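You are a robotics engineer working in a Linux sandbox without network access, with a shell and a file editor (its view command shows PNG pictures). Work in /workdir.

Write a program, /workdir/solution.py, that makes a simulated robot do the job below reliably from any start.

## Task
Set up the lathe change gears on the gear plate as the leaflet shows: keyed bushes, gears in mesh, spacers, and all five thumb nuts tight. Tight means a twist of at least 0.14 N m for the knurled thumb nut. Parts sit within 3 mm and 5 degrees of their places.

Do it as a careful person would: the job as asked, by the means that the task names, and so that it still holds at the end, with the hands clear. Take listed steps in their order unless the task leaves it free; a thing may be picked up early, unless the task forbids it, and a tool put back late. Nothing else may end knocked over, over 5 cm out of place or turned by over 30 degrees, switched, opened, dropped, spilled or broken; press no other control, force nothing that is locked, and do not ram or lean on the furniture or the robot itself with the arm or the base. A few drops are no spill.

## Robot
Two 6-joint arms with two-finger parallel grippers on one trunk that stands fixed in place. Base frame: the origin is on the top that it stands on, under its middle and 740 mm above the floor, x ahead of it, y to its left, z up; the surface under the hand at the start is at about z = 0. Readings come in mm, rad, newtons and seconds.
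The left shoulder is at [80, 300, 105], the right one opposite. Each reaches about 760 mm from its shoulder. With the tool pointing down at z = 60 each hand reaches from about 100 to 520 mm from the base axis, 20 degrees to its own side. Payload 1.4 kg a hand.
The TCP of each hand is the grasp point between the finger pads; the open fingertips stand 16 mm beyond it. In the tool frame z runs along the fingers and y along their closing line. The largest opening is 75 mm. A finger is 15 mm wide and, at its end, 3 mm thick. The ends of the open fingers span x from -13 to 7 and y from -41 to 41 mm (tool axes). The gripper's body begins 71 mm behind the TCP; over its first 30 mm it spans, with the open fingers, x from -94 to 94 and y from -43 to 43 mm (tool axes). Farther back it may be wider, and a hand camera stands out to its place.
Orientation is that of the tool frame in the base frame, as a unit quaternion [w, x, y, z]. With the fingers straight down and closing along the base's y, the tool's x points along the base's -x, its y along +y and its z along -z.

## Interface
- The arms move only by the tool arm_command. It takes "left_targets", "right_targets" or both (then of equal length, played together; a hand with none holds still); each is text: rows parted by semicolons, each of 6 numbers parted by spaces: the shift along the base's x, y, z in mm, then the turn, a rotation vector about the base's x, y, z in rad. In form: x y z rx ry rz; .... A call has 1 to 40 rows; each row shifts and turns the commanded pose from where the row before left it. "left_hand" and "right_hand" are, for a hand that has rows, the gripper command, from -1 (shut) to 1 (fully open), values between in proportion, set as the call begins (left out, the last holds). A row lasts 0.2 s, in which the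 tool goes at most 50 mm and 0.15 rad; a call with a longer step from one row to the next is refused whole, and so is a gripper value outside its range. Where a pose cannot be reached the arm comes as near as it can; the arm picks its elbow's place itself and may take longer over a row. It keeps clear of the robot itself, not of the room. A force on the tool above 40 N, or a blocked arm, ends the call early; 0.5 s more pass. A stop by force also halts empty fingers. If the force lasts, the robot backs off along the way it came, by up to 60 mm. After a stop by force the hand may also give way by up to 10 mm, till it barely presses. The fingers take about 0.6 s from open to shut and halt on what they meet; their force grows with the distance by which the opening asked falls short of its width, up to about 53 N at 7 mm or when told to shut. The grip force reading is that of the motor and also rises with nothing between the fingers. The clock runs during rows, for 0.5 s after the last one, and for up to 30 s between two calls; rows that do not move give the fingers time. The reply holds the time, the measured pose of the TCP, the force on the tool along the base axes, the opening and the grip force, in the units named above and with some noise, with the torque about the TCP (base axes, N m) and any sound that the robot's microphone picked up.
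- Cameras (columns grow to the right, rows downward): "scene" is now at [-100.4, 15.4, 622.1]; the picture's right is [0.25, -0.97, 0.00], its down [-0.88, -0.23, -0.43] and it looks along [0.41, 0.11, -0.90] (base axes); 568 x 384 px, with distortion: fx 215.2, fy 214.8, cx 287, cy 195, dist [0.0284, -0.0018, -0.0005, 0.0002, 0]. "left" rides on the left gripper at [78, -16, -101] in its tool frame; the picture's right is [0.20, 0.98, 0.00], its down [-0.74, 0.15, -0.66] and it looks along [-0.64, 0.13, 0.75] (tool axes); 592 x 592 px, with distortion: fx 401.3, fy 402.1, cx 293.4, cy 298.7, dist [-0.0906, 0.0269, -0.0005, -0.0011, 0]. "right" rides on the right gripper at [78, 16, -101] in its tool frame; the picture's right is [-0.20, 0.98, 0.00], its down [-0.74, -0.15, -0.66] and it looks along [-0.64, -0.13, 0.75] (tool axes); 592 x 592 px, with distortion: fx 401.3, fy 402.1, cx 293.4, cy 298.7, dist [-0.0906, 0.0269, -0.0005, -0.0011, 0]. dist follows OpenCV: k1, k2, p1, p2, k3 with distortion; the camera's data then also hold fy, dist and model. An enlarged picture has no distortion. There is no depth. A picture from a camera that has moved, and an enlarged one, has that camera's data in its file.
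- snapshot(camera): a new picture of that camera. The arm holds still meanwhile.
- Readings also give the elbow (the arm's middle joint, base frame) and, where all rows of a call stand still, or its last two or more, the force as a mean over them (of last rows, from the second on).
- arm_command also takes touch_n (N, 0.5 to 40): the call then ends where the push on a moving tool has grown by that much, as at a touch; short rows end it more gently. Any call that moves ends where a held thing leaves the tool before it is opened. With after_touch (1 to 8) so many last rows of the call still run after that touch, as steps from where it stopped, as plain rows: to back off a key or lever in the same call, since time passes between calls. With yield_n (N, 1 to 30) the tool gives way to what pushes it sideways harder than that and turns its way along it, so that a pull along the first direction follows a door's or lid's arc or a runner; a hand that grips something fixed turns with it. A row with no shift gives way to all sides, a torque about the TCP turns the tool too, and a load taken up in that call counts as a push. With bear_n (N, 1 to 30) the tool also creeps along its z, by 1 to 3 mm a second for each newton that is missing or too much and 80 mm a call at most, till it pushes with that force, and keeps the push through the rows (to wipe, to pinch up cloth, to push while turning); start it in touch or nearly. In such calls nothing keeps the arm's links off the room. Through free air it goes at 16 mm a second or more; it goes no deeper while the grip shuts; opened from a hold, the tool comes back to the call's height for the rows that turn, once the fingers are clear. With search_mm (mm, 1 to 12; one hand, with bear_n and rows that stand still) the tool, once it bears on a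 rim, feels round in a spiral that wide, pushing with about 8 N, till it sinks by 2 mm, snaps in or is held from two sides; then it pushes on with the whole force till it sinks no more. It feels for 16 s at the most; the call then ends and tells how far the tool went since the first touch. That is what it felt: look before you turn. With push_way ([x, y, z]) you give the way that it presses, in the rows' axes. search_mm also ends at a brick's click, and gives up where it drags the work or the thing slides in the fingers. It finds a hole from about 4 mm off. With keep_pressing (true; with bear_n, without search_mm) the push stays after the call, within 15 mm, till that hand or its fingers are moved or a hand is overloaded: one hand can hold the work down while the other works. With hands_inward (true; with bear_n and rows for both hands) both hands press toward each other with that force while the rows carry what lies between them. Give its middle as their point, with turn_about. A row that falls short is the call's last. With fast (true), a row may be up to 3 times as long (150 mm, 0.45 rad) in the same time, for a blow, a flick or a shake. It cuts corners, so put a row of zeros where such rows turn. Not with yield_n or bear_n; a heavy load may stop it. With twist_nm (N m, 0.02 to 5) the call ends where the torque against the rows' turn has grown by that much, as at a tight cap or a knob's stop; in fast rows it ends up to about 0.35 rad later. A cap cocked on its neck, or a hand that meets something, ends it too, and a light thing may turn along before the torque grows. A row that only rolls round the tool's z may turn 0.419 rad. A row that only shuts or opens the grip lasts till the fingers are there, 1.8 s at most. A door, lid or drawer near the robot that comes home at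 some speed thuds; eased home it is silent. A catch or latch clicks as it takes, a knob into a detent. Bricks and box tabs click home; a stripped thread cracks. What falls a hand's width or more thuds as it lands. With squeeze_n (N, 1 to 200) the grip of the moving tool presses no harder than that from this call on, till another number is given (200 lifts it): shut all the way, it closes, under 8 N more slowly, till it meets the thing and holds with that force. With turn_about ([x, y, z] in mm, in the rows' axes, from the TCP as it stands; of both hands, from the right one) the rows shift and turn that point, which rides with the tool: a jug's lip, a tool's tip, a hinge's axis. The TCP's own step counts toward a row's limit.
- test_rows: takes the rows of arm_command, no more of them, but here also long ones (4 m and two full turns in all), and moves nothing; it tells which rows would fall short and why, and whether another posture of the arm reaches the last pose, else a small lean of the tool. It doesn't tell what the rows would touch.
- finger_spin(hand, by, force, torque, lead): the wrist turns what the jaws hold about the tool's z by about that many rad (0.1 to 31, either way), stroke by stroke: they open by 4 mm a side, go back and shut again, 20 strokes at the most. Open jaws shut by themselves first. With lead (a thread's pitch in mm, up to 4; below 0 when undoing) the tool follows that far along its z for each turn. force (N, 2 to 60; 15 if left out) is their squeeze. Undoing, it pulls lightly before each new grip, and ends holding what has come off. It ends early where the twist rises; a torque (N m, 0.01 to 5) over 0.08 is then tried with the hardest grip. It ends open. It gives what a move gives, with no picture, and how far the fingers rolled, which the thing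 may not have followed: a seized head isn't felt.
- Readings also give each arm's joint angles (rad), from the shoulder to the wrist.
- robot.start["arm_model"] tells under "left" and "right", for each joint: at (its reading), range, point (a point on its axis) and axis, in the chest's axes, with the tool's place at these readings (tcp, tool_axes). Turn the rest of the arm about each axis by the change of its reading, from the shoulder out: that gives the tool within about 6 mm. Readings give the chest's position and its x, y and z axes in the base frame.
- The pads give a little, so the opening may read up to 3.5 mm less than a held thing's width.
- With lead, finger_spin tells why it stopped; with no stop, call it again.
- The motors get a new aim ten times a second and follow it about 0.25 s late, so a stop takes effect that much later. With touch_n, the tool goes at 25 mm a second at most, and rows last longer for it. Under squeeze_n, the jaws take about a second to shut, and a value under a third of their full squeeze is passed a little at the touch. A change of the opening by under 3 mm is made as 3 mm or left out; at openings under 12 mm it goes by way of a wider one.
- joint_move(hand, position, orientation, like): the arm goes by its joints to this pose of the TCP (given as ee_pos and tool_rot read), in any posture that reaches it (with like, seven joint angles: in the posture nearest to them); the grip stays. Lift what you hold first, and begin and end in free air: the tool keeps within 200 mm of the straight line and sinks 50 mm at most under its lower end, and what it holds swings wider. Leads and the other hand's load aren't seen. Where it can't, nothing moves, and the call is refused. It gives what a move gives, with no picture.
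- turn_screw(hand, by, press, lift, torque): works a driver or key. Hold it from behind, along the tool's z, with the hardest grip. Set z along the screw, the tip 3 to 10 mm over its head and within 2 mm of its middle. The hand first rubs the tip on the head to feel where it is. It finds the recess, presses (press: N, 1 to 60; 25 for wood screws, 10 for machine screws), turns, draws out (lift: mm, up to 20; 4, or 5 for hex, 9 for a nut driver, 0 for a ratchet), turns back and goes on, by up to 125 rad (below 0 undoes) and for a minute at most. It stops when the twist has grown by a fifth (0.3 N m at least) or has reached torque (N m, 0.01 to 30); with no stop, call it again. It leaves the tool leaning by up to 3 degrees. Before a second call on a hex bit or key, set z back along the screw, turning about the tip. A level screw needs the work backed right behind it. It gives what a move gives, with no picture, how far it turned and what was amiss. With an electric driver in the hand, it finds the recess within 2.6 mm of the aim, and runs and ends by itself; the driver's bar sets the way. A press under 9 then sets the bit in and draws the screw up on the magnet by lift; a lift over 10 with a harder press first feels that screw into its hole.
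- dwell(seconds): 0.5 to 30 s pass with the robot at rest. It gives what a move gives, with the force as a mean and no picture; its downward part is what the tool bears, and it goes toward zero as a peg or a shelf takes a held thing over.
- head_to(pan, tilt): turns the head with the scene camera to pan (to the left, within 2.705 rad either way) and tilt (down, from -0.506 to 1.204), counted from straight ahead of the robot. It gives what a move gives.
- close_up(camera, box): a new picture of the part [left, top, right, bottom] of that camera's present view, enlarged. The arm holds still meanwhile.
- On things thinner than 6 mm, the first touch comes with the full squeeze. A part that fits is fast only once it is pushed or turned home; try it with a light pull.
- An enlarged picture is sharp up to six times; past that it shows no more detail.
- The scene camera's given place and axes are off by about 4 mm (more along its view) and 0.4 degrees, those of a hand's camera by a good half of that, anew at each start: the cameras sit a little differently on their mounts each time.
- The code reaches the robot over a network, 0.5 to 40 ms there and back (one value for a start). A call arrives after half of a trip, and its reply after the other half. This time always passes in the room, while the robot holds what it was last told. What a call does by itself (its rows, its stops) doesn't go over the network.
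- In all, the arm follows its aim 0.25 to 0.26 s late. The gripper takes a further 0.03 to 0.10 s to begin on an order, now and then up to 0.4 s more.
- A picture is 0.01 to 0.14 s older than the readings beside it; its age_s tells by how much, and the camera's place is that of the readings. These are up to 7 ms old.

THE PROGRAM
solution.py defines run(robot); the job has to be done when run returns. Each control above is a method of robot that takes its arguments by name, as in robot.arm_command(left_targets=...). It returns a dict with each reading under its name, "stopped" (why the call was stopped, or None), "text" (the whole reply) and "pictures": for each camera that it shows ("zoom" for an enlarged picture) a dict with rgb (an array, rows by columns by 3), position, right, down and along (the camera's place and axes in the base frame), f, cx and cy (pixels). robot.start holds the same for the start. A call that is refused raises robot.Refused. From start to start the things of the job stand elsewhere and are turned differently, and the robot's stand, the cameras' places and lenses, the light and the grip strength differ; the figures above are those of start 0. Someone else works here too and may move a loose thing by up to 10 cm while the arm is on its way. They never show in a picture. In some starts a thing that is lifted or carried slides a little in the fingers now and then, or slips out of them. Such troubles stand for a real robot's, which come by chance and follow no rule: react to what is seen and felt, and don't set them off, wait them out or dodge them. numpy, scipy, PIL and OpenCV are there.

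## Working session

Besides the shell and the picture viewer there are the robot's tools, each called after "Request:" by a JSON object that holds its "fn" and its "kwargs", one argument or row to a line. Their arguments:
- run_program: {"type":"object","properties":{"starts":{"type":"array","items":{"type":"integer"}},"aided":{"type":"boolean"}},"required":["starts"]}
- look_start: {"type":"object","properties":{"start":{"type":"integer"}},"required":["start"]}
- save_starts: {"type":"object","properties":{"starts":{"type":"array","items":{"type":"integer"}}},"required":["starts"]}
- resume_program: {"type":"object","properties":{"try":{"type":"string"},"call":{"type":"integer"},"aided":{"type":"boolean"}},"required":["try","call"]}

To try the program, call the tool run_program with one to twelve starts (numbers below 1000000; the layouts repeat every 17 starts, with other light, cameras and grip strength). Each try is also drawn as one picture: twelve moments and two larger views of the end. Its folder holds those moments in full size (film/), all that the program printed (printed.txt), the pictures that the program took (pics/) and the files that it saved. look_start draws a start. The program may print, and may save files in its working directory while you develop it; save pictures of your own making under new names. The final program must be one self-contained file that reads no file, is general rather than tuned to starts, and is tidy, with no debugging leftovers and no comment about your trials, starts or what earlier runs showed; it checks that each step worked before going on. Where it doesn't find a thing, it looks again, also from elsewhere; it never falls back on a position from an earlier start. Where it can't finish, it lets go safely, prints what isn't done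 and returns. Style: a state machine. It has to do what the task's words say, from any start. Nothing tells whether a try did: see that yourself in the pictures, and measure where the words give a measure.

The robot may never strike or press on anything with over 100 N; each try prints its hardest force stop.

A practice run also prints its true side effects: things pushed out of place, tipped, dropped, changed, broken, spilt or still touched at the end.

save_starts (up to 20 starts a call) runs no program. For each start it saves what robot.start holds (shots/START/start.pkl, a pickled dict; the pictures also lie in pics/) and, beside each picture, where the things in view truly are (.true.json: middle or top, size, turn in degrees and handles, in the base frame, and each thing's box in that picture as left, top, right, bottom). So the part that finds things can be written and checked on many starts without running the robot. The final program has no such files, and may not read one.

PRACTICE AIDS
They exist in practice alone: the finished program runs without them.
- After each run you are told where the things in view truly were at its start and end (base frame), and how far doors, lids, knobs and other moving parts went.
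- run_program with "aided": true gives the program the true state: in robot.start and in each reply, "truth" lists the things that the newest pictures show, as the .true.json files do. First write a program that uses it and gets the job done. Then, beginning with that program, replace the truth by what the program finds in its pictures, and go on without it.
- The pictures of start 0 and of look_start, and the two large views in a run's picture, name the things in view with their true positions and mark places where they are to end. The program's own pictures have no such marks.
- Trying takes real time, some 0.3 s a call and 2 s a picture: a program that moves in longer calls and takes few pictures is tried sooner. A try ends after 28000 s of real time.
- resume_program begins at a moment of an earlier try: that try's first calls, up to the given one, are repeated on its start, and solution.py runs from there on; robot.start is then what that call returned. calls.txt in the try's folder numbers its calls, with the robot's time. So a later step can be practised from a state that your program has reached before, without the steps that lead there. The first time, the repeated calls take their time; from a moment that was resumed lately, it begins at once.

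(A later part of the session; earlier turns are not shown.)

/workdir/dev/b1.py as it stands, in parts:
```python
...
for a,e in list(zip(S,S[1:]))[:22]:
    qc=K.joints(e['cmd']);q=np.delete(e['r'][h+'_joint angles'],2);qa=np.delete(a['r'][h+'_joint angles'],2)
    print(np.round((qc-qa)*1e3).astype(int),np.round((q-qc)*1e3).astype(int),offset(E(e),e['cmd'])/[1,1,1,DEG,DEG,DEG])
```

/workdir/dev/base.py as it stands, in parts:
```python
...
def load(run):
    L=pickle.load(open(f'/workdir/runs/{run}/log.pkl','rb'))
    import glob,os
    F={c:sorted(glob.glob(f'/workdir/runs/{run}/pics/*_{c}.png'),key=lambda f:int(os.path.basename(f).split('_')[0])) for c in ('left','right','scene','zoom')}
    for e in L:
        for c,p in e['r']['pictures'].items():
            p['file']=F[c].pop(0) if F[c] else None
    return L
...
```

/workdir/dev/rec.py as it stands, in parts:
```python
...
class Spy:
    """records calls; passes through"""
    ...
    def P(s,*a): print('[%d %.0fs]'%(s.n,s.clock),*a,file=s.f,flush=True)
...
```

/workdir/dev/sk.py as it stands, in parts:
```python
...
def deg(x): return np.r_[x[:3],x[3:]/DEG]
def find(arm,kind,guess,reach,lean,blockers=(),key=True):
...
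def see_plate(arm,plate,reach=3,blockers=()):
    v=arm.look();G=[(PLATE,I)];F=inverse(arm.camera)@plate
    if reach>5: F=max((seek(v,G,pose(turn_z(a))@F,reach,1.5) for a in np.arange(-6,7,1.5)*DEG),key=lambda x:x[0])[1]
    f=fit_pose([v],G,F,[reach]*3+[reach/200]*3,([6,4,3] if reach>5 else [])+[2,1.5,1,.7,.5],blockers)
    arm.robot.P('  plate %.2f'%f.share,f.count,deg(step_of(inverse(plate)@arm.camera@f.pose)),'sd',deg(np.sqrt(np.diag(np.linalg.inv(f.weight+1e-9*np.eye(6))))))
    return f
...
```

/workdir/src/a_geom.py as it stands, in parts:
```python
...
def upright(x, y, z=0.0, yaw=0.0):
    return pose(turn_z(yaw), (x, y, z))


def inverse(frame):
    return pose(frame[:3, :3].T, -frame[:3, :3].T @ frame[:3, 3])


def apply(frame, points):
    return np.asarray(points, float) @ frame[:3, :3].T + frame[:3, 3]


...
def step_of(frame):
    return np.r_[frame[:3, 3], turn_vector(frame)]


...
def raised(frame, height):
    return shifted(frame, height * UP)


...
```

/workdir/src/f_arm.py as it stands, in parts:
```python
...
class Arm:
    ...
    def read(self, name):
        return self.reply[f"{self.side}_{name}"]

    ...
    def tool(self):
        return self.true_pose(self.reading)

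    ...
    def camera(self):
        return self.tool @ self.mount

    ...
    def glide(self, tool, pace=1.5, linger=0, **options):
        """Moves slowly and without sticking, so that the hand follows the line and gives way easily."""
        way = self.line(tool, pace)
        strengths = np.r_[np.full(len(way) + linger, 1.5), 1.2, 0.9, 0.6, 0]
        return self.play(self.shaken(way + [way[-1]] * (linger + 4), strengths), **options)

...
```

```bash
cd /workdir && cat src/e_kin.py src/f_arm.py
```

```text
from a_geom import *
# ---------------------------------------------------------------- the arms' geometry


class Linkage:
    """An arm: a swivel, three parallel bends (shoulder, elbow, wrist), a side bend and a roll."""

    def __init__(self, model, chest):
        self.used = norm(model["axis"], axis=1) > 0.5
        self.at, self.limits = np.array(model["at"])[self.used], np.array(model["range"])[self.used]
        self.points = np.array(model["point"])[self.used] + chest
        self.axes = unit(np.array(model["axis"])[self.used])
        u, _, v = np.linalg.svd(np.transpose(model["tool_axes"]))
        self.tool = pose(u @ v, np.add(model["tcp"], chest))
        self.base = self.points[0, :2]
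        _, shoulder, elbow, wrist, side, roll = self.points
        crossing = roll + self.axes[5] * (self.axes[5] @ (side - roll))
        self.crossing = apply(inverse(self.tool), crossing)
        self.shoulder = np.array([norm(shoulder[:2] - self.base), shoulder[2]])
        self.lengths = norm(elbow - shoulder), norm(wrist - elbow), norm(crossing - wrist)
        self.signs = np.sign([self.axes[0, 2], 1, 1, 1,
                              self.axes[4] @ np.cross(crossing - wrist, self.axes[3]),
                              self.axes[5] @ self.tool[:3, 2]])
        self.zero = self.at - self.signs * self.plain_angles(self.tool)[0]

    def plain_angles(self, tool):
        """The angles between the links for a tool pose, and by how much the arm is too short."""
        crossing = apply(tool, self.crossing)
        swivel = np.arctan2(*(crossing[:2] - self.base)[::-1])
        x_axis, _, z_axis = (turn_z(-swivel) @ tool[:3, :3]).T
        pitch, side = np.arctan2(z_axis[0], z_axis[2]) % (2 * np.pi), np.arcsin(z_axis[1])
        unrolled = np.array([np.cos(pitch), 0, -np.sin(pitch)])
        roll = np.arctan2(x_axis[1] / np.cos(side), x_axis @ unrolled)
        upper, lower, last = self.lengths
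        out = norm(crossing[:2] - self.base) - last * np.sin(pitch) - self.shoulder[0]
        up = crossing[2] - last * np.cos(pitch) - self.shoulder[1]
        span = np.hypot(out, up)
        elbow = np.arccos(np.clip((span ** 2 - upper ** 2 - lower ** 2) / (2 * upper * lower), -1, 1))
        lift = np.arctan2(out, up) - np.arctan2(lower * np.sin(elbow), upper + lower * np.cos(elbow))
        return np.array([swivel, lift, elbow, pitch - lift - elbow, side, roll]), span - upper - lower

    def joints(self, tool):
        return self.zero + self.signs * self.plain_angles(tool)[0]

    def leeway(self, tool):
        """How far the nearest joint is from its end (or the elbow from straight) at this pose."""
        plain, lacking = self.plain_angles(tool)
        joints = self.zero + self.signs * plain
        return min((joints - self.limits[:, 0]).min(), (self.limits[:, 1] - joints).min(),
                   -(lacking + 4) / 100)

    def forward(self, joints):
        """The tool's pose, and a point on each joint's axis and its direction."""
        frame, points, axes = np.eye(4), [], []
        for point, axis, angle in zip(self.points, self.axes, joints - self.at):
            points.append(apply(frame, point))
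            axes.append(frame[:3, :3] @ axis)
            rotation = turn(axis * angle)
            frame = frame @ pose(rotation, point - rotation @ point)
        return frame @ self.tool, np.array(points), np.array(axes)
from d_parts import *
from e_kin import *
# ---------------------------------------------------------------- an arm with its hand and camera

FINGERTIP = 16.0
FULL_OPENING = 75.0
STICKING = np.array([5, 14, -13, 8, 8, 8]) * 1e-3
FINGER_BACK = np.array([(4.63, 0.12, 15.62), (-5.54, 0.04, 15.55), (-18, 0.03, 1.6), (-45.11, 1.81, -28.79)])
FINGER_FRONT = np.array([(4.63, 0.12, 15.62), (5.28, 2.68, 15.93), (5.58, 7.47, -11.89), (5.95, 18.56, -39.17)])
FINGER_ROOT = np.array([(6, 1, -12), (6, 26, -56), (6, 26, -72), (6, 1, -72), (-70, 1, -58), (-70, 26, -72)])


def finger_points(points, side, opening):
    return (points + (0, opening / 2, 0)) * (1, side, 1)


def fingers_shape(opening):
    """The outlines of both fingers as the hand's camera sees them, in the tool's frame."""
    shape = Shape((1, 1), 1)
    for side, outline in itertools.product((-1, 1), (FINGER_BACK, FINGER_FRONT)):
        corners = finger_points(outline, side, opening)
        for start, end in zip(corners, corners[1:]):
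            points = np.linspace(start, end, int(4 + norm(end - start)))[1:-1]
            shape.add(points, unit(end - start), UP + 0.3, UP + 0.3)
    return shape.finish()


class Setback(Exception):
    """A step did not work out."""


class Arm:
    """Moves a hand by its true pose, which it learns to tell from the readings as it sees things."""

    def __init__(self, robot, side):
        self.robot, self.side, self.reply = robot, side, robot.start
        self.linkage = Linkage(robot.start["arm_model"][side], robot.start["chest position"])
        self.aim = self.reading
        self.mount = inverse(self.reading) @ View(robot.start["pictures"][side]).pose
        # Unknown: the joints' zeros, the sag of three of them, the base's place and the hand's seat.
        self.errors = np.zeros(18)
        self.doubt = np.diag(np.r_[np.array([1.5, 1, 1.5, 3, 3, 3]) * DEG, [0.7 * DEG] * 3,
                                   5, 5, 1.5, [0.15 * DEG] * 2, [1.0] * 3, 0.15 * DEG] ** 2)

    # ---- readings

    def read(self, name):
        return self.reply[f"{self.side}_{name}"]

    @property
    def reading(self):
        return pose(Rotation.from_quat(np.roll(self.read("tool_rot"), -1)).as_matrix(), self.read("ee_pos"))

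    @property
    def opening(self):
        return self.read("grip_width")

    @property
    def tool(self):
        return self.true_pose(self.reading)

    @property
    def camera(self):
        return self.tool @ self.mount

    def true_pose(self, reading, errors=None):
        errors = self.errors if errors is None else errors
        _, points, axes = self.linkage.forward(self.linkage.joints(reading))
        reaches = norm(np.vstack([points, reading[:3, 3]])[:, :2] - self.linkage.base, axis=1)
        angles = errors[:6].copy()
        angles[1:4] += errors[6:9] * (reaches[[4, 4, 6]] - reaches[1:4] - (320, 230, 0)) / 200
        frame = nudge(np.r_[errors[9:14], 0])
        for point, axis, angle in zip(points, axes, angles):
            rotation = turn(axis * angle)
            frame = frame @ pose(rotation, point - rotation @ point)
        return frame @ reading @ nudge(np.r_[errors[14:], 0, 0])

    def reading_for(self, tool):
        reading = tool
        for _ in range(3):
            reading = shifted(reading, offset(tool, self.true_pose(reading)))
        return reading

    def learn(self, fit, place, spread):
        """Takes in that a thing which stands at `place`, give or take `spread`, was seen as in `fit`."""
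        def miss(errors):
            return step_of(inverse(place) @ self.true_pose(self.reading, errors) @ self.mount @ fit.pose)

        noise = np.linalg.inv(fit.weight + 1e-6 * np.eye(6)) * 9 + np.diag(np.square(spread))
        noise += np.diag(np.r_[[0.6] * 3, [0.15 * DEG] * 3] ** 2)
        errors = self.errors
        for _ in range(2):
            now = miss(errors)
            slope = np.transpose([(miss(errors + step) - now) / 1e-4 for step in 1e-4 * np.eye(len(errors))])
            gain = self.doubt @ slope.T @ np.linalg.inv(slope @ self.doubt @ slope.T + noise)
            errors = self.errors - gain @ (now - slope @ (errors - self.errors))
        self.errors, self.doubt = errors, self.doubt - gain @ slope @ self.doubt

    # ---- motion

    def play(self, readings, **options):
        """Sends the hand through poses (as they would read), one a row. Tells if it got through."""
        for first in range(0, len(readings), 40):
            poses = [self.aim] + list(readings[first:first + 40])
            rows = ";".join(" ".join(f"{value:.5f}" for value in offset(after, before))
                            for before, after in zip(poses, poses[1:]))
            self.reply = self.robot.arm_command(**{f"{self.side}_targets": rows}, **options)
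            self.aim = poses[-1]
            if self.reply["stopped"]:
                self.aim = self.reading
                return False
        return True

    def shaken(self, readings, strengths):
        """The poses with a to and fro of the joints laid over them, which undoes their sticking."""
        joints = self.linkage.joints(readings[-1])
        shake = offset(self.linkage.forward(joints + STICKING)[0], self.linkage.forward(joints)[0])
        return [shifted(reading, shake * strength * (-1) ** row)
                for row, (reading, strength) in enumerate(zip(readings, strengths))]

    def line(self, tool, pace=30.0, start=None):
        """Readings along a straight way to a true pose, `pace` mm apart at most."""
        start = self.aim if start is None else start
        way = offset(self.reading_for(tool), start)
        count = int(max(norm(way[:3]), 250 * norm(way[3:])) / pace) + 1
        return [shifted(start, way * (row + 1) / count) for row in range(count)]

    def move(self, *tools, pace=30.0):
        readings = [self.aim]
        for tool in tools:
            readings += self.line(tool, pace, readings[-1])
        return self.play(readings[1:])

    def settle(self, tool, pace=12.0, within=0.6):
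        """Brings the hand to a pose in free air as exactly as it can be done."""
        for _ in range(4):
            way = self.line(tool, pace)
            if not self.play(way + self.shaken([way[-1]] * 11, np.r_[np.linspace(2, 0.5, 10), 0])):
                return False
            miss = offset(self.reading, self.aim)
            self.aim = shifted(self.aim, miss * (1.0 if norm(miss[:3]) > 2 else 0.6))
            if norm(miss[:2]) < within and abs(miss[2]) < 1.5 * within and norm(miss[3:]) < within * DEG:
                break
        return True

    def glide(self, tool, pace=1.5, linger=0, **options):
        """Moves slowly and without sticking, so that the hand follows the line and gives way easily."""
        way = self.line(tool, pace)
        strengths = np.r_[np.full(len(way) + linger, 1.5), 1.2, 0.9, 0.6, 0]
        return self.play(self.shaken(way + [way[-1]] * (linger + 4), strengths), **options)

    def grip(self, opening, force=200):
        self.play([self.aim], squeeze_n=force, **{f"{self.side}_hand": 2 * opening / FULL_OPENING - 1})

    # ---- pictures

    def look(self, at=None, radius=0.0):
        """A picture with the fingers masked; enlarged round the point `at` if that is given."""
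        if at is None:
            view = self.wide = View(self.robot.snapshot(camera=self.side)["pictures"][self.side])
        else:
            seen = apply(inverse(self.camera), at)
            half = np.clip(1.1 * radius * self.wide.focal[0] / seen[2], 50, self.wide.size.min() / 2)
            middle = np.clip(self.wide.project(seen), half, self.wide.size - half)
            box = [int(value) for value in np.r_[middle - half, middle + half]]
            view = View(self.robot.close_up(camera=self.side, box=box)["pictures"]["zoom"])
        margin = int(view.focal[0] / 80) + 1
        tip = np.vstack([FINGER_BACK[:3], FINGER_FRONT[:3]])
        rest = np.vstack([FINGER_BACK[2:], FINGER_FRONT[2:], FINGER_ROOT])
        for side, points in itertools.product((-1, 1), (tip, rest)):
            pixels = view.project(apply(inverse(self.mount), finger_points(points, side, self.opening)))
            hull = cv2.convexHull(np.round(pixels).astype(np.int32))
            cv2.fillConvexPoly(view.clear, hull, 0)
            cv2.polylines(view.clear, [hull], True, 0, margin)
        return view

    def find_mount(self):
        """Finds where the camera really sits from how it sees the fingers."""
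        self.wide = View(self.robot.snapshot(camera=self.side)["pictures"][self.side])
        box = [int(value) for value in np.tile(self.wide.size, 2) * (0.24, 0.26, 0.76, 0.78)]
        views = [self.wide, View(self.robot.close_up(camera=self.side, box=box)["pictures"]["zoom"])]
        fingers = [(fingers_shape(self.opening), np.eye(4))]
        fit = fit_pose(views, fingers, inverse(self.mount), [3] * 3 + [0.2 * DEG] * 3,
                       [6, 5, 4, 3, 2, 1.5, 1, 0.6, 0.4])
        self.mount = inverse(fit.pose)
        return fit.share
```

```bash
cd /workdir && cat dev/base.py dev/rec.py dev/sk.py solution.py mont.py
```

```text
import numpy as np, pickle, time, cv2, json
from scipy.spatial.transform import Rotation as Rot
R0=np.diag([-1.,1,-1])
def Rz(a): return Rot.from_rotvec([0,0,a]).as_matrix()
def rv(v): return Rot.from_rotvec(v).as_matrix()
def vr(R): return Rot.from_matrix(R).as_rotvec()
def q2R(q): return Rot.from_quat([q[1],q[2],q[3],q[0]]).as_matrix()
def R2q(R):
    q=Rot.from_matrix(R).as_quat(); return [float(q[3]),float(q[0]),float(q[1]),float(q[2])]
def T_(R,p):
    T=np.eye(4);T[:3,:3]=R;T[:3,3]=p;return T
inv=np.linalg.inv
class Rec:
    def __init__(s,robot):
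        s.robot=robot; s.log=[]; s.last=robot.start; s.n=0; s.tag=''
        s.f=open('log.txt','w')
        s.add('start',{},robot.start)
    def P(s,*a): print(*a,file=s.f,flush=True)
    def add(s,name,k,r):
        d={a:b for a,b in r.items() if a!='pictures'}
        d['pictures']={c:{a:b for a,b in p.items() if a!='rgb'} for c,p in r['pictures'].items()}
        if 'left_ee_pos' in r: s.last=d
        s.log.append(dict(n=s.n,name=name,args=k,r=d,last=s.last,tag=s.tag))
    def __call__(s,name,**k):
        s.n+=1
        try: r=getattr(s.robot,name)(**k)
        except s.robot.Refused as e:
            s.P(s.n,name,'REFUSED',e); return None
        s.add(name,k,r)
        if r['stopped']: s.P(s.n,name,'stopped',r['stopped'])
        return r
    def pose(s,h): return T_(q2R(s.last[h+'_tool_rot']),s.last[h+'_ee_pos'])
    def rows(s,h,rows,**k):
        return s('arm_command',**{h+'_targets':';'.join(' '.join('%.5f'%x for x in r) for r in rows)},**k)
    def save(s): pickle.dump(s.log,open('log.pkl','wb'))
def load(run):
    L=pickle.load(open(f'/workdir/runs/{run}/log.pkl','rb'))
    import glob,os
    F={c:sorted(glob.glob(f'/workdir/runs/{run}/pics/*_{c}.png'),key=lambda f:int(os.path.basename(f).split('_')[0])) for c in ('left','right','scene','zoom')}
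    for e in L:
        for c,p in e['r']['pictures'].items():
            p['file']=F[c].pop(0) if F[c] else None
    return L
def camT(p):
    R=np.c_[p['right'],p['down'],p['along']];u,_,v=np.linalg.svd(R)
    return T_(u@v,p['position'])
def KD(p):
    return np.array([[p['f'],0,p['cx']],[0,p.get('fy',p['f']),p['cy']],[0,0,1.]]),np.array(p.get('dist',np.zeros(5)),float)
import pickle,time,numpy as np
np.set_printoptions(precision=2,suppress=True,linewidth=200)
class Spy:
    """records calls; passes through"""
    def __init__(s,robot):
        s._r=robot;s.start=robot.start;s.Refused=robot.Refused;s.n=0;s.f=open('log.txt','w');s.calls=open('replies.txt','w');s.clock=0
    def P(s,*a): print('[%d %.0fs]'%(s.n,s.clock),*a,file=s.f,flush=True)
    def __getattr__(s,name):
        def f(**k):
            s.n+=1;r=getattr(s._r,name)(**k);s.clock=r.get('clock',s.clock)
            print('==',s.n,name,{a:(b if len(str(b))<60 else str(b)[:40]+'..%d'%(str(b).count(';')+1)) for a,b in k.items()},'\n'+r['text'],file=s.calls,flush=True)
            extra=[l for l in r['text'].split('\n') if not l.startswith(('clock','left_','right_','chest','head pan','left joints allow','right joints allow','taken')) and 'times; it has' not in l]
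            if extra or r['stopped']: s.P('   !',name,extra,r['stopped'])
            return r
        return f
import sys; sys.path[:0]=['/workdir/src']
from f_arm import *
from rec import *
I=np.eye(4)
def deg(x): return np.r_[x[:3],x[3:]/DEG]
def find(arm,kind,guess,reach,lean,blockers=(),key=True):
    v=arm.look(apply(guess,[0,0,kind.height/2]),max(kind.radius,kind.height*.8)+reach+4)
    G=[(kind.shape,I)];F0=inverse(arm.camera)@guess
    yaws=np.arange(-3,3)*2*np.pi/6/kind.teeth if kind.teeth else [0]
    sc,F=max((seek(v,G,pose(F0@pose(turn_z(a)),F0[:3,3]*m),reach,.3 if kind is NUT else .6) for a in yaws for m in ((.96,1,1.04) if reach>10 else (1,))),key=lambda x:x[0])
    pr=pose(F0@pose(turn_z(yaw_of(inverse(F0)@F))),F[:3,3])
    f=fit_pose([v],G,pr,[9,9,9,lean,lean,.1 if kind.teeth else 1e-4],[1.5,1,.7])
    ms=np.zeros(1);F=f.pose
    if kind.keyed:
        yaws=np.arange(kind.teeth or 120)*2*np.pi/(kind.teeth or 120)
        if not key: yaws=yaws[abs(wrap(yaws))<.35]
        ms=mark_scores(v,kind.shape,f.pose,yaws);F=f.pose@pose(turn_z(yaws[ms.argmax()]))
    f=fit_pose([v],G,F,[9,9,9,lean,lean,.1],[.6,.4,.3])
    arm.robot.P('  find',kind.name,'%.2f %.2f %.2f'%(sc,f.share,ms.max()),'vs guess',deg(offset(arm.camera@f.pose,guess)))
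    return f
def down(arm,x,y,z,roll=0):
    return pose(turn_z(np.arctan2(y-arm.linkage.base[1],x-arm.linkage.base[0])+roll)@FINGERS_DOWN,(x,y,z))
def see_plate(arm,plate,reach=3,blockers=()):
    v=arm.look();G=[(PLATE,I)];F=inverse(arm.camera)@plate
    if reach>5: F=max((seek(v,G,pose(turn_z(a))@F,reach,1.5) for a in np.arange(-6,7,1.5)*DEG),key=lambda x:x[0])[1]
    f=fit_pose([v],G,F,[reach]*3+[reach/200]*3,([6,4,3] if reach>5 else [])+[2,1.5,1,.7,.5],blockers)
    arm.robot.P('  plate %.2f'%f.share,f.count,deg(step_of(inverse(plate)@arm.camera@f.pose)),'sd',deg(np.sqrt(np.diag(np.linalg.inv(f.weight+1e-9*np.eye(6))))))
    return f
def hop(arm,T,z=115):
    a=arm.tool.copy();a[2,3]=z;b=T.copy();b[2,3]=z;arm.move(a,b,T)
def pick(arm,kind,x,y,rel=None,force=200):
    """rel: yaw of tool minus yaw of key"""
    P=arm.robot.P
    arm.grip(min(75,kind.width+20))
    hop(arm,down(arm,x,y,kind.height+40))
    f=find(arm,kind,upright(x,y),20,.03);W=arm.camera@f.pose;yaw=yaw_of(W)
    arm.learn(f,upright(x,y,0,yaw),[2,2,.5,.005,.005,1])
    W=arm.camera@f.pose
    T=down(arm,*W[:2,3],0) if rel is None else pose(turn_z(yaw+rel)@FINGERS_DOWN,(*W[:2,3],0))
    P('leeway',arm.linkage.leeway(T))
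    arm.settle(raised(T,kind.height+24),pace=25,within=2)
    f=find(arm,kind,W,4,.02,key=False);W=arm.camera@f.pose
    T[:3,3]=W[:3,3]+UP*(kind.tips+16)
    arm.glide(T,3);P('at grasp',deg(offset(arm.tool,T)),arm.read('wrist_force'))
    arm.grip(0,force);P('gripped',arm.opening,arm.read('grasp_force'),deg(offset(arm.tool,T)))
    H=inverse(arm.tool)@W
    arm.move(raised(T,40),pace=15)
    f=find(arm,kind,arm.tool@H,3,.05,key=False);H=arm.mount@f.pose
    P('held',arm.opening,deg(step_of(pose(FINGERS_DOWN)@H)),H[:2,2]/DEG)
    return H
def lower(arm,kind,H,plate,i,z0,z1,yaw,step=3,blk=()):
    P=arm.robot.P
    goal=lambda z:plate@upright(*STUDS[i],z,yaw)@inverse(H)
    hop(arm,goal(z0+6));arm.settle(goal(z0+3),within=2)
    for k in range(2):
        plate=arm.camera@see_plate(arm,plate,3,[(kind.shape,inverse(plate)@arm.tool@H)]+list(blk)).pose
        H=arm.mount@find(arm,kind,arm.tool@H,1.5,.03,key=False).pose
        P('over',deg(offset(inverse(plate)@arm.tool@H,upright(*STUDS[i],z0+3,yaw))))
        if k==0: arm.settle(goal(z0+3),within=.5)
    for z in np.r_[np.arange(z0+3-step,z1,-step),z1-1,z1-4]:
        arm.glide(goal(z),1)
        P('z %.1f'%z,deg(offset(arm.tool,goal(z))),arm.read('wrist_force'),arm.opening)
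    p2=arm.camera@see_plate(arm,plate,3,[(kind.shape,inverse(plate)@arm.tool@H)]+list(blk)).pose
    H2=arm.mount@find(arm,kind,arm.tool@H,3,.03,key=False).pose
    P('end',deg(offset(inverse(p2)@arm.tool@H2,upright(*STUDS[i],z1,yaw))))
    return plate
def release(arm,kind,plate,i,z,yaw):
    arm.glide(arm.tool,2);arm.grip(kind.width+10);arm.glide(raised(arm.tool,36),4)
    arm.grip(75)
    p2=arm.camera@see_plate(arm,plate,3,[(kind.shape,upright(*STUDS[i],z,yaw))]).pose
    W=inverse(p2)@arm.camera@find(arm,kind,p2@upright(*STUDS[i],z,yaw),3,.01).pose
    arm.robot.P('released',deg(offset(W,upright(*STUDS[i],z,yaw))));return W
import sys; sys.path[:0]=['/workdir/dev','/workdir/src']
from sk import *
def run(robot):
    r=Spy(robot);P=r.P
    arm=Arm(r,'left');m0=arm.mount;P('mount',arm.find_mount(),deg(offset(arm.mount,m0)))
    plate=upright(298,160.5,0,-np.pi/2)
    for y,roll in ((160,.5),(120,-.6),(200,1.3)):
        hop(arm,down(arm,290,y,120,roll),125)
        f=see_plate(arm,plate,25);arm.learn(f,plate,np.zeros(6))
    H=pick(arm,BUSH,444,37,rel=np.pi-.3)
    yaw=np.pi+np.pi/2
    lower(arm,BUSH,H,plate,2,STUD_TOP,PLATE_TOP,yaw,6)
    B=release(arm,BUSH,plate,2,PLATE_TOP,yaw)
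    g=GEARS[24]
    H=pick(arm,g,439,157,rel=np.pi-.3)
    lower(arm,g,H,plate,2,STUD_TOP,PLATE_TOP+FLANGE,yaw_of(B),4,[(BUSH.shape,B)])
    release(arm,g,plate,2,PLATE_TOP+FLANGE,yaw_of(B))
    H=pick(arm,NUT,153,129)
    yaw=yaw_of(inverse(plate)@down(arm,296,160,50,1.5)@H)
    plate=lower(arm,NUT,H,plate,2,STUD_TOP,52,yaw,2)
    arm.robot=None;pickle.dump((arm,H,plate),open('state.pkl','wb'))
import sys
from PIL import Image, ImageDraw
def mont(files,out,cols=3,scale=1.0,label=True):
    ims=[Image.open(f).convert('RGB') for f in files]
    ims=[im.resize((int(im.width*scale),int(im.height*scale)),Image.LANCZOS) for im in ims]
    w=max(i.width for i in ims);h=max(i.height for i in ims)
    rows=(len(ims)+cols-1)//cols
    W=Image.new('RGB',(w*cols,h*rows))
    for j,im in enumerate(ims):
        W.paste(im,((j%cols)*w,(j//cols)*h))
        if label: ImageDraw.Draw(W).text(((j%cols)*w+2,(j//cols)*h+2),files[j].split('/')[-1],fill=(255,255,0))
    W.save(out)
if __name__=='__main__':
    mont(sys.argv[4:],sys.argv[1],int(sys.argv[2]),float(sys.argv[3]))
```

```bash
cd /workdir && cat runs/009_start0/log.txt; ls runs/009_start0 runs/009_start0/film shots/0 shots/0/pics; tail -5 runs/009_start0/calls.txt | cut -c1-300
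```

```text
[2 0s] mount 0.9819277108433735 [ 2.21  1.56 -2.42 -0.42 -0.28  0.11]
[4 2s]   plate 0.87 626 [-1.26 -6.6   0.83 -1.53  0.03  0.66] sd [0.03 0.03 0.05 0.05 0.03 0.02]
[6 6s]   plate 0.82 411 [ 1.12 -1.11  0.66 -0.22 -0.31 -0.16] sd [0.04 0.05 0.1  0.06 0.05 0.03]
[8 10s]   plate 0.80 414 [-1.82  0.41 -1.28 -0.13  0.38  0.31] sd [0.05 0.05 0.11 0.06 0.05 0.03]
[10 15s]    ! arm_command ['left hand out of reach, approached as far as the arm can: row 11 (row 11: joint 4 at its end (1 is at the shoulder); short by 18.0 mm and 0.122 rad)'] None
[11 15s]   find keyed bush 0.78 0.91 0.87 vs guess [   2.1    -0.01   -0.55   -0.06    0.11 -109.81]
[11 15s] leeway 0.34615779803200986
[14 24s]   find keyed bush 0.79 0.89 1.98 vs guess [ 2.42  0.   -1.66  1.85 -0.67  3.81]
[15 28s] at grasp [ 0.01  0.09  0.89  0.19 -0.3   0.06] [-2.3, 1.7, 0.0]
[16 29s] gripped 14.6 53.0 [ 0.11  0.09  0.89  0.19 -0.3   0.06]
[18 30s]   find keyed bush 0.44 0.98 1.81 vs guess [-0.83 -1.25  0.49 -1.6   0.5   0.2 ]
[18 30s] held 14.6 [  -1.79    0.    -25.39   -0.04    0.38 -158.88] [-0.08 -0.26]
[19 31s]    ! arm_command ['left hand out of reach, approached as far as the arm can: row 1 (row 1: joint 4 at its end (1 is at the shoulder); short by 10.0 mm and 0.0 rad)'] None
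[23 45s]   plate 0.86 464 [ 0.16 -0.9   0.02 -0.24 -0.05 -0.  ] sd [0.03 0.03 0.05 0.05 0.03 0.02]
[24 45s]   find keyed bush 0.50 0.89 1.55 vs guess [ 1.93 -0.39 -1.67 -0.21 -1.45 -0.19]
[24 45s] over [ 0.37  2.3  -2.47  1.57 -0.06 -0.27]
[29 57s]   plate 0.86 497 [-0.59 -0.17 -0.01 -0.14 -0.05  0.15] sd [0.03 0.03 0.05 0.05 0.03 0.02]
[30 57s]   find keyed bush 0.47 0.89 1.69 vs guess [-0.05  0.05  0.11  0.03 -0.03  0.24]
[30 57s] over [ 1.27  0.35  0.62  0.32 -0.06  0.03]
[31 60s] z 57.0 [ 0.15 -0.61 -0.08 -0.04 -0.2  -0.08] [2.1, -1.9, 0.7] 14.6
[32 62s] z 51.0 [ 0.29  0.21  0.04 -0.06 -0.32  0.15] [2.6, -0.9, -0.8] 14.6
[33 65s] z 45.0 [ 0.34 -0.89  0.65 -0.06 -0.32 -0.19] [-1.4, -0.1, -1.1] 14.6
[34 68s] z 39.0 [ 0.97 -0.78  0.65  0.06 -0.34  0.51] [2.7, -2.4, 0.0] 14.6
[35 71s] z 33.0 [ 1.03 -0.66  0.87 -0.08 -0.43  0.15] [0.2, 0.5, -0.1] 14.6
[36 73s] z 27.0 [ 0.87 -0.34  0.07  0.08 -0.22  0.26] [-0.6, 0.9, -0.7] 14.6
[37 76s] z 20.2 [ 0.83 -0.32  1.5  -0.19 -0.41  0.15] [-0.2, -0.2, -0.4] 14.6
[38 78s] z 17.2 [ 0.86 -0.43  4.24 -0.39 -0.85  0.16] [-2.0, 0.3, 1.5] 14.6
[39 78s]   plate 0.89 410 [ 0.53  0.45  0.06  0.03 -0.02 -0.04] sd [0.03 0.03 0.04 0.05 0.03 0.02]
[40 78s]   find keyed bush 0.38 0.82 1.85 vs guess [-0.28 -0.03  0.59 -0.32 -0.22  0.28]
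[40 78s] end [ 0.13  0.5   0.77  1.04 -0.69  0.47]
[45 86s]   plate 0.85 456 [-0.36 -0.87 -0.02 -0.3  -0.09  0.17] sd [0.03 0.03 0.05 0.05 0.03 0.02]
[46 86s]   find keyed bush 0.71 0.85 1.87 vs guess [ 0.31  0.04  1.19 -0.33 -2.08  0.68]
[46 86s] released [-0.04  0.3   1.2   2.08 -0.34  0.68]
[48 89s]    ! arm_command ['left hand out of reach, approached as far as the arm can: row 7 (row 7: joint 4 at its end (1 is at the shoulder); short by 11.0 mm and 0.0 rad)'] None
[49 89s]   find gear 24 0.47 0.95 2.13 vs guess [   3.53    2.85   -2.09   -0.16    0.49 -119.03]
[49 89s] leeway 0.4854544518913435
[53 101s]   find gear 24 0.28 0.84 2.09 vs guess [ 0.44 -3.37 -0.18  0.04 -0.05 -0.17]
[54 103s] at grasp [ 1.26  1.04  3.34 -0.07 -0.46  0.2 ] [4.7, -1.0, 0.9]
[55 105s] gripped 51.0 52.6 [ 1.36  1.75  3.14 -0.22 -0.39  0.31]
[57 106s]   find gear 24 0.44 0.92 1.67 vs guess [-0.77 -0.37 -0.06 -0.    0.24 -0.15]
[57 106s] held 51.0 [  -3.05    0.12  -21.71   -0.11    1.33 -163.44] [-0.21 -0.9 ]
[60 112s]   plate 0.85 462 [ 1.11 -1.04  0.4  -0.19 -0.16 -0.13] sd [0.03 0.03 0.05 0.05 0.03 0.02]
[61 112s]   find gear 24 0.43 0.92 1.03 vs guess [-0.08  0.    0.11  0.01 -0.    0.01]
[61 112s] over [-1.92  1.61 -2.15  0.13  0.08  0.5 ]
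[65 121s]   plate 0.88 454 [-0.92 -0.05 -0.22 -0.16  0.12  0.18] sd [0.03 0.03 0.05 0.05 0.03 0.02]
[66 121s]   find gear 24 0.43 0.90 0.38 vs guess [ 0.01  0.01 -0.    0.02  0.    0.  ]
[66 121s] over [ 0.54 -0.41 -0.27  0.07  0.01 -0.14]
[67 124s] z 59.0 [ 1.1  -0.46  1.96 -0.15 -0.39  0.09] [2.0, -1.5, 0.2] 51.0
[68 126s] z 55.0 [ 0.34 -0.25  0.98  0.07 -0.42 -0.14] [-0.9, 0.3, -2.2] 51.0
[69 128s] z 51.0 [ 1.17 -0.95  0.87 -0.02 -0.29 -0.25] [-0.1, 0.1, -0.7] 51.0
[70 130s] z 47.0 [ 1.1  -1.05  2.29 -0.17 -0.5  -0.02] [0.5, 0.6, -0.6] 51.0
[71 133s] z 43.0 [ 0.94 -1.05  6.21 -0.45 -0.82 -0.13] [-0.5, 0.2, 2.2] 51.0
[72 135s] z 39.0 [-0.53 -0.02  1.78 -0.01 -0.18 -0.14] [-0.9, 1.0, -1.0] 51.0
[73 138s] z 35.0 [ 0.   -0.83  1.47  0.01 -0.07 -0.26] [-0.5, 0.6, -0.8] 51.0
[74 140s] z 31.0 [ 0.05 -0.02  0.81 -0.04 -0.41 -0.14] [0.3, -0.1, -1.5] 51.0
[75 142s] z 27.0 [-0.32 -0.42  1.71 -0.03 -0.3  -0.25] [-2.5, 1.6, -2.7] 51.0
[76 144s] z 23.5 [ 0.41 -0.22  2.72 -0.16 -0.39  0.09] [-0.9, -0.2, -1.6] 51.0
[77 147s] z 20.5 [ 0.43 -0.62  5.53 -0.3  -0.61 -0.02] [2.2, -0.7, 2.4] 51.0
[78 147s]   plate 0.91 350 [ 0.69  0.98 -0.05  0.25 -0.09  0.06] sd [0.03 0.03 0.04 0.05 0.03 0.02]
[79 147s]   find gear 24 0.35 0.87 0.98 vs guess [-0.04 -0.02  0.03 -0.01  0.16 -0.02]
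[79 147s] end [ 0.11 -0.28  1.59  0.19 -0.23 -0.11]
[84 154s]   plate 0.85 478 [ 0.71 -0.73  0.18 -0.14 -0.06  0.03] sd [0.03 0.03 0.05 0.05 0.03 0.02]
[85 154s]   find gear 24 0.47 0.92 1.16 vs guess [-0.39  0.    1.81 -0.01 -0.03 -0.14]
[85 154s] released [-0.   -0.4   1.81  0.03 -0.01 -0.14]
[88 158s]   find thumb nut 0.46 0.75 0.00 vs guess [ 6.13 -0.61  1.5  -2.36 -1.18  1.17]
[88 158s] leeway 0.7242613155278494
[90 161s]   find thumb nut 0.48 0.88 0.00 vs guess [-0.64  0.38  0.84  0.04  0.43 -0.05]
[91 164s] at grasp [ 0.34 -1.41  1.41 -0.29 -0.06 -0.1 ] [1.1, -0.1, 1.5]
[92 166s] gripped 22.7 52.4 [ 0.44 -1.41  1.41 -0.29 -0.06 -0.26]
[94 167s]   find thumb nut 0.37 0.91 0.00 vs guess [ 0.16 -0.49 -0.89  0.72 -0.61  0.08]
[94 167s] held 22.7 [ -1.04   0.25 -21.79  -0.39  -1.68  61.63] [ 1.57 -0.5 ]
[97 174s]   plate 0.78 277 [ 0.21 -0.61 -0.53 -0.17  0.35  0.08] sd [0.06 0.04 0.09 0.07 0.05 0.03]
[98 174s]   find thumb nut 0.39 0.96 0.00 vs guess [ 0.02  0.09 -0.09  0.08  0.   -0.13]
[98 174s] over [ 0.18  1.48 -1.11  0.18  0.16 -0.24]
[101 181s]   plate 0.78 281 [-0.08 -0.03  0.11 -0.02  0.06 -0.09] sd [0.06 0.04 0.09 0.06 0.05 0.03]
[102 181s]   find thumb nut 0.38 0.96 0.00 vs guess [-0.   -0.16  0.15 -0.23 -0.15  0.01]
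[102 181s] over [-0.   -0.19  0.52  0.2  -0.33 -0.14]
[103 183s] z 61.0 [ 0.86  0.59  0.24  0.03 -0.39  0.22] [1.1, -0.6, 0.9] 22.7
[104 184s] z 59.0 [-0.05  1.01 -0.6   0.08  0.02  0.27] [-1.1, -0.3, -1.4] 22.7
[105 186s] z 57.0 [-0.15 -0.02  0.   -0.03 -0.03  0.27] [0.1, -0.4, -2.1] 22.7
[106 188s] z 55.0 [ 0.16  0.37  2.   -0.03 -0.03  0.27] [0.8, -0.5, 1.0] 22.7
[107 190s] z 53.0 [ 0.08  0.16  3.83 -0.28 -0.29  0.37] [1.2, -0.8, 2.6] 22.7
[108 191s] z 51.0 [ 0.29  0.34  5.84 -0.38 -0.34  0.68] [-0.2, -1.7, 2.7] 22.7
[109 193s] z 48.0 [-0.09 -0.09  8.67 -0.38 -0.6   0.53] [-1.9, 0.4, 2.9] 22.7
[110 193s]   plate 0.77 275 [ 0.45  0.06 -0.29  0.15 -0.02 -0.07] sd [0.06 0.04 0.09 0.06 0.05 0.03]
[111 193s]   find thumb nut 0.40 0.93 0.00 vs guess [ 0.03  0.3   0.05  1.77 -0.12 -0.71]
[111 193s] end [-0.56  0.25  5.    0.58  1.41 -0.12]
runs/009_start0:
calls.txt
film
film.png
log.txt
pics
printed.txt
replies.txt
solution.py
state.pkl

runs/009_start0/film:
00_0s.png
01_21s.png
02_34s.png
03_54s.png
04_65s.png
05_81s.png
06_94s.png
07_112s.png
08_126s.png
09_149s.png
10_167s.png
11_193s.png

shots/0:
pics
start.pkl

shots/0/pics:
000_left.json
000_left.png
000_left.true.json
000_right.json
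000_right.png
000_right.true.json
000_scene.json
000_scene.png
000_scene.true.json
107 189.7 s arm_command
108 191.4 s arm_command
109 193.3 s arm_command
110 193.4 s snapshot
111 193.5 s close_up
```

View /workdir/start0/pics/000_scene.png

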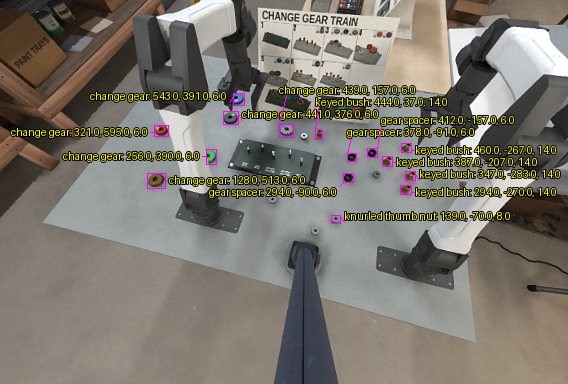

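```bash
cd /workdir && cat > solution.py <<'EOF'
import sys; sys.path[:0]=['/workdir/dev','/workdir/src']
from sk import *
def run(robot):
    r=Spy(robot);P=r.P
    arm,H,plate=pickle.load(open('/workdir/runs/009_start0/state.pkl','rb'));arm.robot=r
    arm.glide(raised(arm.tool,-2),2)
    def rep():
        P('joints',np.array(arm.read('joint angles')),'tcp in plate',apply(inverse(plate),arm.tool[:3,3]),arm.opening,arm.read('moment'))
        p2=arm.camera@see_plate(arm,plate,3).pose
        return p2
    z=57
    for k in range(8):
        arm.reply=r.finger_spin(hand='left',by=12,lead=1.25,torque=0.25,force=20);arm.aim=arm.reading
        p2=rep()
        W=inverse(p2)@arm.camera@find(arm,NUT,p2@upright(*STUDS[2],z-1,0),3,.03).pose
        z=W[2,3];P('nut',deg(step_of(W)))
EOF
```

```text
(no output)
```

Request:
{"fn": "resume_program", "kwargs": {
  "try": "009_start0",
  "call": 111,
  "aided": true
}}

```text
start 0: the program ran to its end; ended at 524 s after 25 calls; force stops 0; side effects: cg gear24 is still touched; picture: runs/010_start0/film.png
truly, at the start (base frame, mm): keyed bush middle [294.0, -270.0, 14.0], turned -38.0 degrees; change gear middle [128.0, 513.0, 6.0], turned 17.0 degrees; gear spacer middle [378.0, -91.0, 6.0], turned 87.0 degrees; keyed bush middle [387.0, -207.0, 14.0], turned -148.0 degrees; change gear middle [441.0, 376.0, 6.0], turned 164.0 degrees; gear spacer middle [294.0, -90.0, 6.0], turned -117.0 degrees; keyed bush middle [444.0, 37.0, 14.0], turned -105.0 degrees; change gear middle [439.0, 157.0, 6.0], turned -119.0 degrees; change gear middle [256.0, 390.0, 6.0], turned -91.0 degrees; keyed bush middle [347.0, -283.0, 14.0], turned 150.0 degrees; change gear middle [321.0, 595.0, 6.0], turned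 -90.0 degrees; change gear middle [543.0, 391.0, 6.0], turned 28.0 degrees; keyed bush middle [460.0, -267.0, 14.0], turned 157.0 degrees; change gear middle [443.0, 542.0, 6.0], turned -8.0 degrees; gear spacer middle [412.0, -157.0, 6.0], turned 19.0 degrees; knurled thumb nut middle [139.0, -70.0, 8.0], turned -176.0 degrees
truly, at the end (base frame, mm): keyed bush middle [294.0, -270.0, 14.0], turned -38.0 degrees; change gear middle [128.0, 513.0, 6.0], turned 17.0 degrees; gear spacer middle [378.0, -91.0, 6.0], turned 87.0 degrees; keyed bush middle [387.0, -207.0, 14.0], turned -148.0 degrees; gear spacer middle [294.0, -90.0, 6.0], turned -117.0 degrees; keyed bush middle [293.0, 163.0, 36.0], turned -156.0 degrees; change gear middle [294.0, 163.0, 33.0], turned -156.0 degrees; change gear middle [256.0, 390.0, 6.0], turned -91.0 degrees; keyed bush middle [347.0, -283.0, 14.0], turned 150.0 degrees; keyed bush middle [460.0, -267.0, 14.0], turned 157.0 degrees; gear spacer middle [412.0, -157.0, 6.0], turned 19.0 degrees; knurled thumb nut middle [139.0, -70.0, 8.0], turned -176.0 degrees; knurled thumb nut middle [326.0, -177.0, 8.0], turned -53.0 degrees; knurled thumb nut middle [88.0, -19.0, 8.0], turned -77.0 degrees; knurled thumb nut middle [293.0, 163.0, 64.0], turned 127.0 degrees; gear train leaflet middle [618.0, 85.0, 133.0], turned -83.0 degrees
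```

```bash
cd /workdir && cat runs/010_start0/log.txt | cut -c1-420; ls runs/010_start0/pics
```

```text
[2 263s]    ! finger_spin ['fingers rolled: 3.368', 'strokes: 5'] None
[2 263s] joints [ 0.67 -0.03  0.    2.2   0.98  1.55 -2.05] tcp in plate [-0.61 -1.65 38.46] 75.1 [0.05, 0.05, 0.02]
[3 263s]   plate 0.73 301 [ 0.74  0.92  0.14 -0.21 -0.47  0.01] sd [0.03 0.03 0.06 0.05 0.04 0.02]
[4 263s]   find thumb nut 0.54 0.92 0.00 vs guess [ 0.51  0.35  1.37 -0.19  0.46  2.96]
[4 263s] nut [-3.87  0.59 57.37 -0.46 -0.21  2.96]
[5 292s]    ! finger_spin ['fingers rolled: 0.052', 'strokes: 3', 'stopped: the arm has no room for the strokes'] the arm has no room for the strokes
[5 292s] joints [ 0.68 -0.02  0.    2.2   1.    1.57 -2.05] tcp in plate [-1.15 -4.41 38.75] 51.0 [-0.1, 0.01, -0.02]
[6 292s]   plate 0.81 327 [ 0.78  0.7   0.53 -0.26 -0.38 -0.07] sd [0.03 0.03 0.05 0.04 0.04 0.02]
[7 292s]   find thumb nut 0.51 0.97 0.00 vs guess [ 0.35  0.19  0.78 -0.35  0.5   3.05]
[7 292s] nut [-3.71  0.43 57.16 -0.5  -0.37  3.04]
[8 317s]    ! finger_spin ['fingers rolled: 0.052', 'strokes: 3', 'stopped: the arm has no room for the strokes'] the arm has no room for the strokes
[8 317s] joints [ 0.7  -0.01  0.    2.19  1.01  1.57 -2.05] tcp in plate [ 0.7  -6.38 38.93] 51.0 [0.01, 0.05, 0.06]
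[9 317s]   plate 0.84 322 [ 0.96  0.67  0.42 -0.31 -0.4  -0.12] sd [0.03 0.03 0.05 0.04 0.04 0.02]
[10 317s]   find thumb nut 0.51 0.93 0.00 vs guess [ 0.3   0.11  0.98 -0.33  0.6   2.96]
[10 317s] nut [-3.63  0.38 57.13 -0.6  -0.36  2.96]
[11 384s]    ! finger_spin ['fingers rolled: 0.052', 'strokes: 3'] None
[11 384s] joints [ 0.72 -0.01  0.    2.18  1.08  1.61 -2.05] tcp in plate [ -7.61 -15.28  41.9 ] 74.5 [-0.09, -0.02, -0.03]
[12 384s]   plate 0.83 337 [ 1.94  0.04  0.17 -0.38 -0.72 -0.1 ] sd [0.03 0.03 0.04 0.04 0.03 0.02]
[13 384s]   find thumb nut 0.53 0.93 0.00 vs guess [ 0.18  0.01  0.94 -0.44  0.68  3.  ]
[13 384s] nut [-3.53  0.26 57.07 -0.66 -0.47  3.  ]
[14 416s]    ! finger_spin ['fingers rolled: 0.052', 'strokes: 3', 'stopped: the arm has no room for the strokes'] the arm has no room for the strokes
[14 416s] joints [ 0.74 -0.01  0.    2.18  1.05  1.6  -2.05] tcp in plate [  3.27 -14.26  40.61] 44.8 [0.01, 0.13, 0.08]
[15 416s]   plate 0.78 320 [ 0.95  0.63  0.55 -0.37 -0.42 -0.23] sd [0.03 0.03 0.05 0.04 0.03 0.02]
[16 416s]   find thumb nut 0.55 0.92 0.00 vs guess [ 0.04 -0.05  0.87 -0.4   0.83  2.91]
[16 416s] nut [-3.47  0.12 56.94 -0.83 -0.44  2.91]
[17 447s]    ! finger_spin ['fingers rolled: 0.052', 'strokes: 3', 'stopped: the arm has no room for the strokes'] the arm has no room for the strokes
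[17 447s] joints [ 0.76 -0.01  0.    2.18  1.07  1.61 -2.05] tcp in plate [  2.11 -19.02  41.58] 37.0 [-0.05, 0.05, 0.04]
[18 447s]   plate 0.81 318 [ 0.23  0.28  0.44 -0.39 -0.21 -0.13] sd [0.03 0.03 0.04 0.04 0.03 0.02]
[19 447s]   find thumb nut 0.48 0.95 0.00 vs guess [-0.47 -0.18  0.51 -0.54  1.48  3.13]
[19 447s] nut [-3.34 -0.38 56.45 -1.49 -0.57  3.12]
[20 492s]    ! finger_spin ['fingers rolled: 0.0', 'strokes: 0', 'stopped: the grip shut on nothing'] the grip shut on nothing
[20 492s] joints [ 0.78 -0.01  0.    2.19  1.07  1.62 -2.05] tcp in plate [  5.62 -21.9   40.38] 26.5 [0.02, -0.04, 0.02]
[21 492s]   plate 0.83 304 [-0.48  1.09  0.42 -0.39 -0.33  0.2 ] sd [0.03 0.03 0.05 0.04 0.03 0.02]
[22 492s]   find thumb nut 0.38 0.91 0.00 vs guess [-0.67 -0.21  0.8  -0.71  1.83  2.99]
[22 492s] nut [-3.32 -0.59 56.24 -1.84 -0.74  2.98]
[23 524s]    ! finger_spin ['fingers rolled: 0.035', 'strokes: 2', 'stopped: the grip shut on nothing'] the grip shut on nothing
[23 524s] joints [ 0.8  -0.    0.    2.19  1.07  1.63 -2.05] tcp in plate [  8.6  -25.49  39.32] 14.3 [-0.06, -0.02, 0.01]
[24 524s]   plate 0.83 298 [ 0.62  0.71  0.28 -0.35 -0.43 -0.05] sd [0.03 0.03 0.04 0.04 0.03 0.02]
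[25 524s]   find thumb nut 0.36 0.89 0.00 vs guess [-0.52 -0.2   1.15 -0.47  1.87  3.23]
[25 524s] nut [-3.32 -0.44 56.38 -1.87 -0.5   3.22]
139_zoom.json
139_zoom.png
143_left.json
143_left.png
144_zoom.json
144_zoom.png
147_left.json
147_left.png
148_zoom.json
148_zoom.png
151_left.json
151_left.png
152_zoom.json
152_zoom.png
155_left.json
155_left.png
156_zoom.json
156_zoom.png
159_left.json
159_left.png
160_zoom.json
160_zoom.png
163_left.json
163_left.png
164_zoom.json
164_zoom.png
167_left.json
167_left.png
168_zoom.json
168_zoom.png
171_left.json
171_left.png
172_zoom.json
172_zoom.png
```

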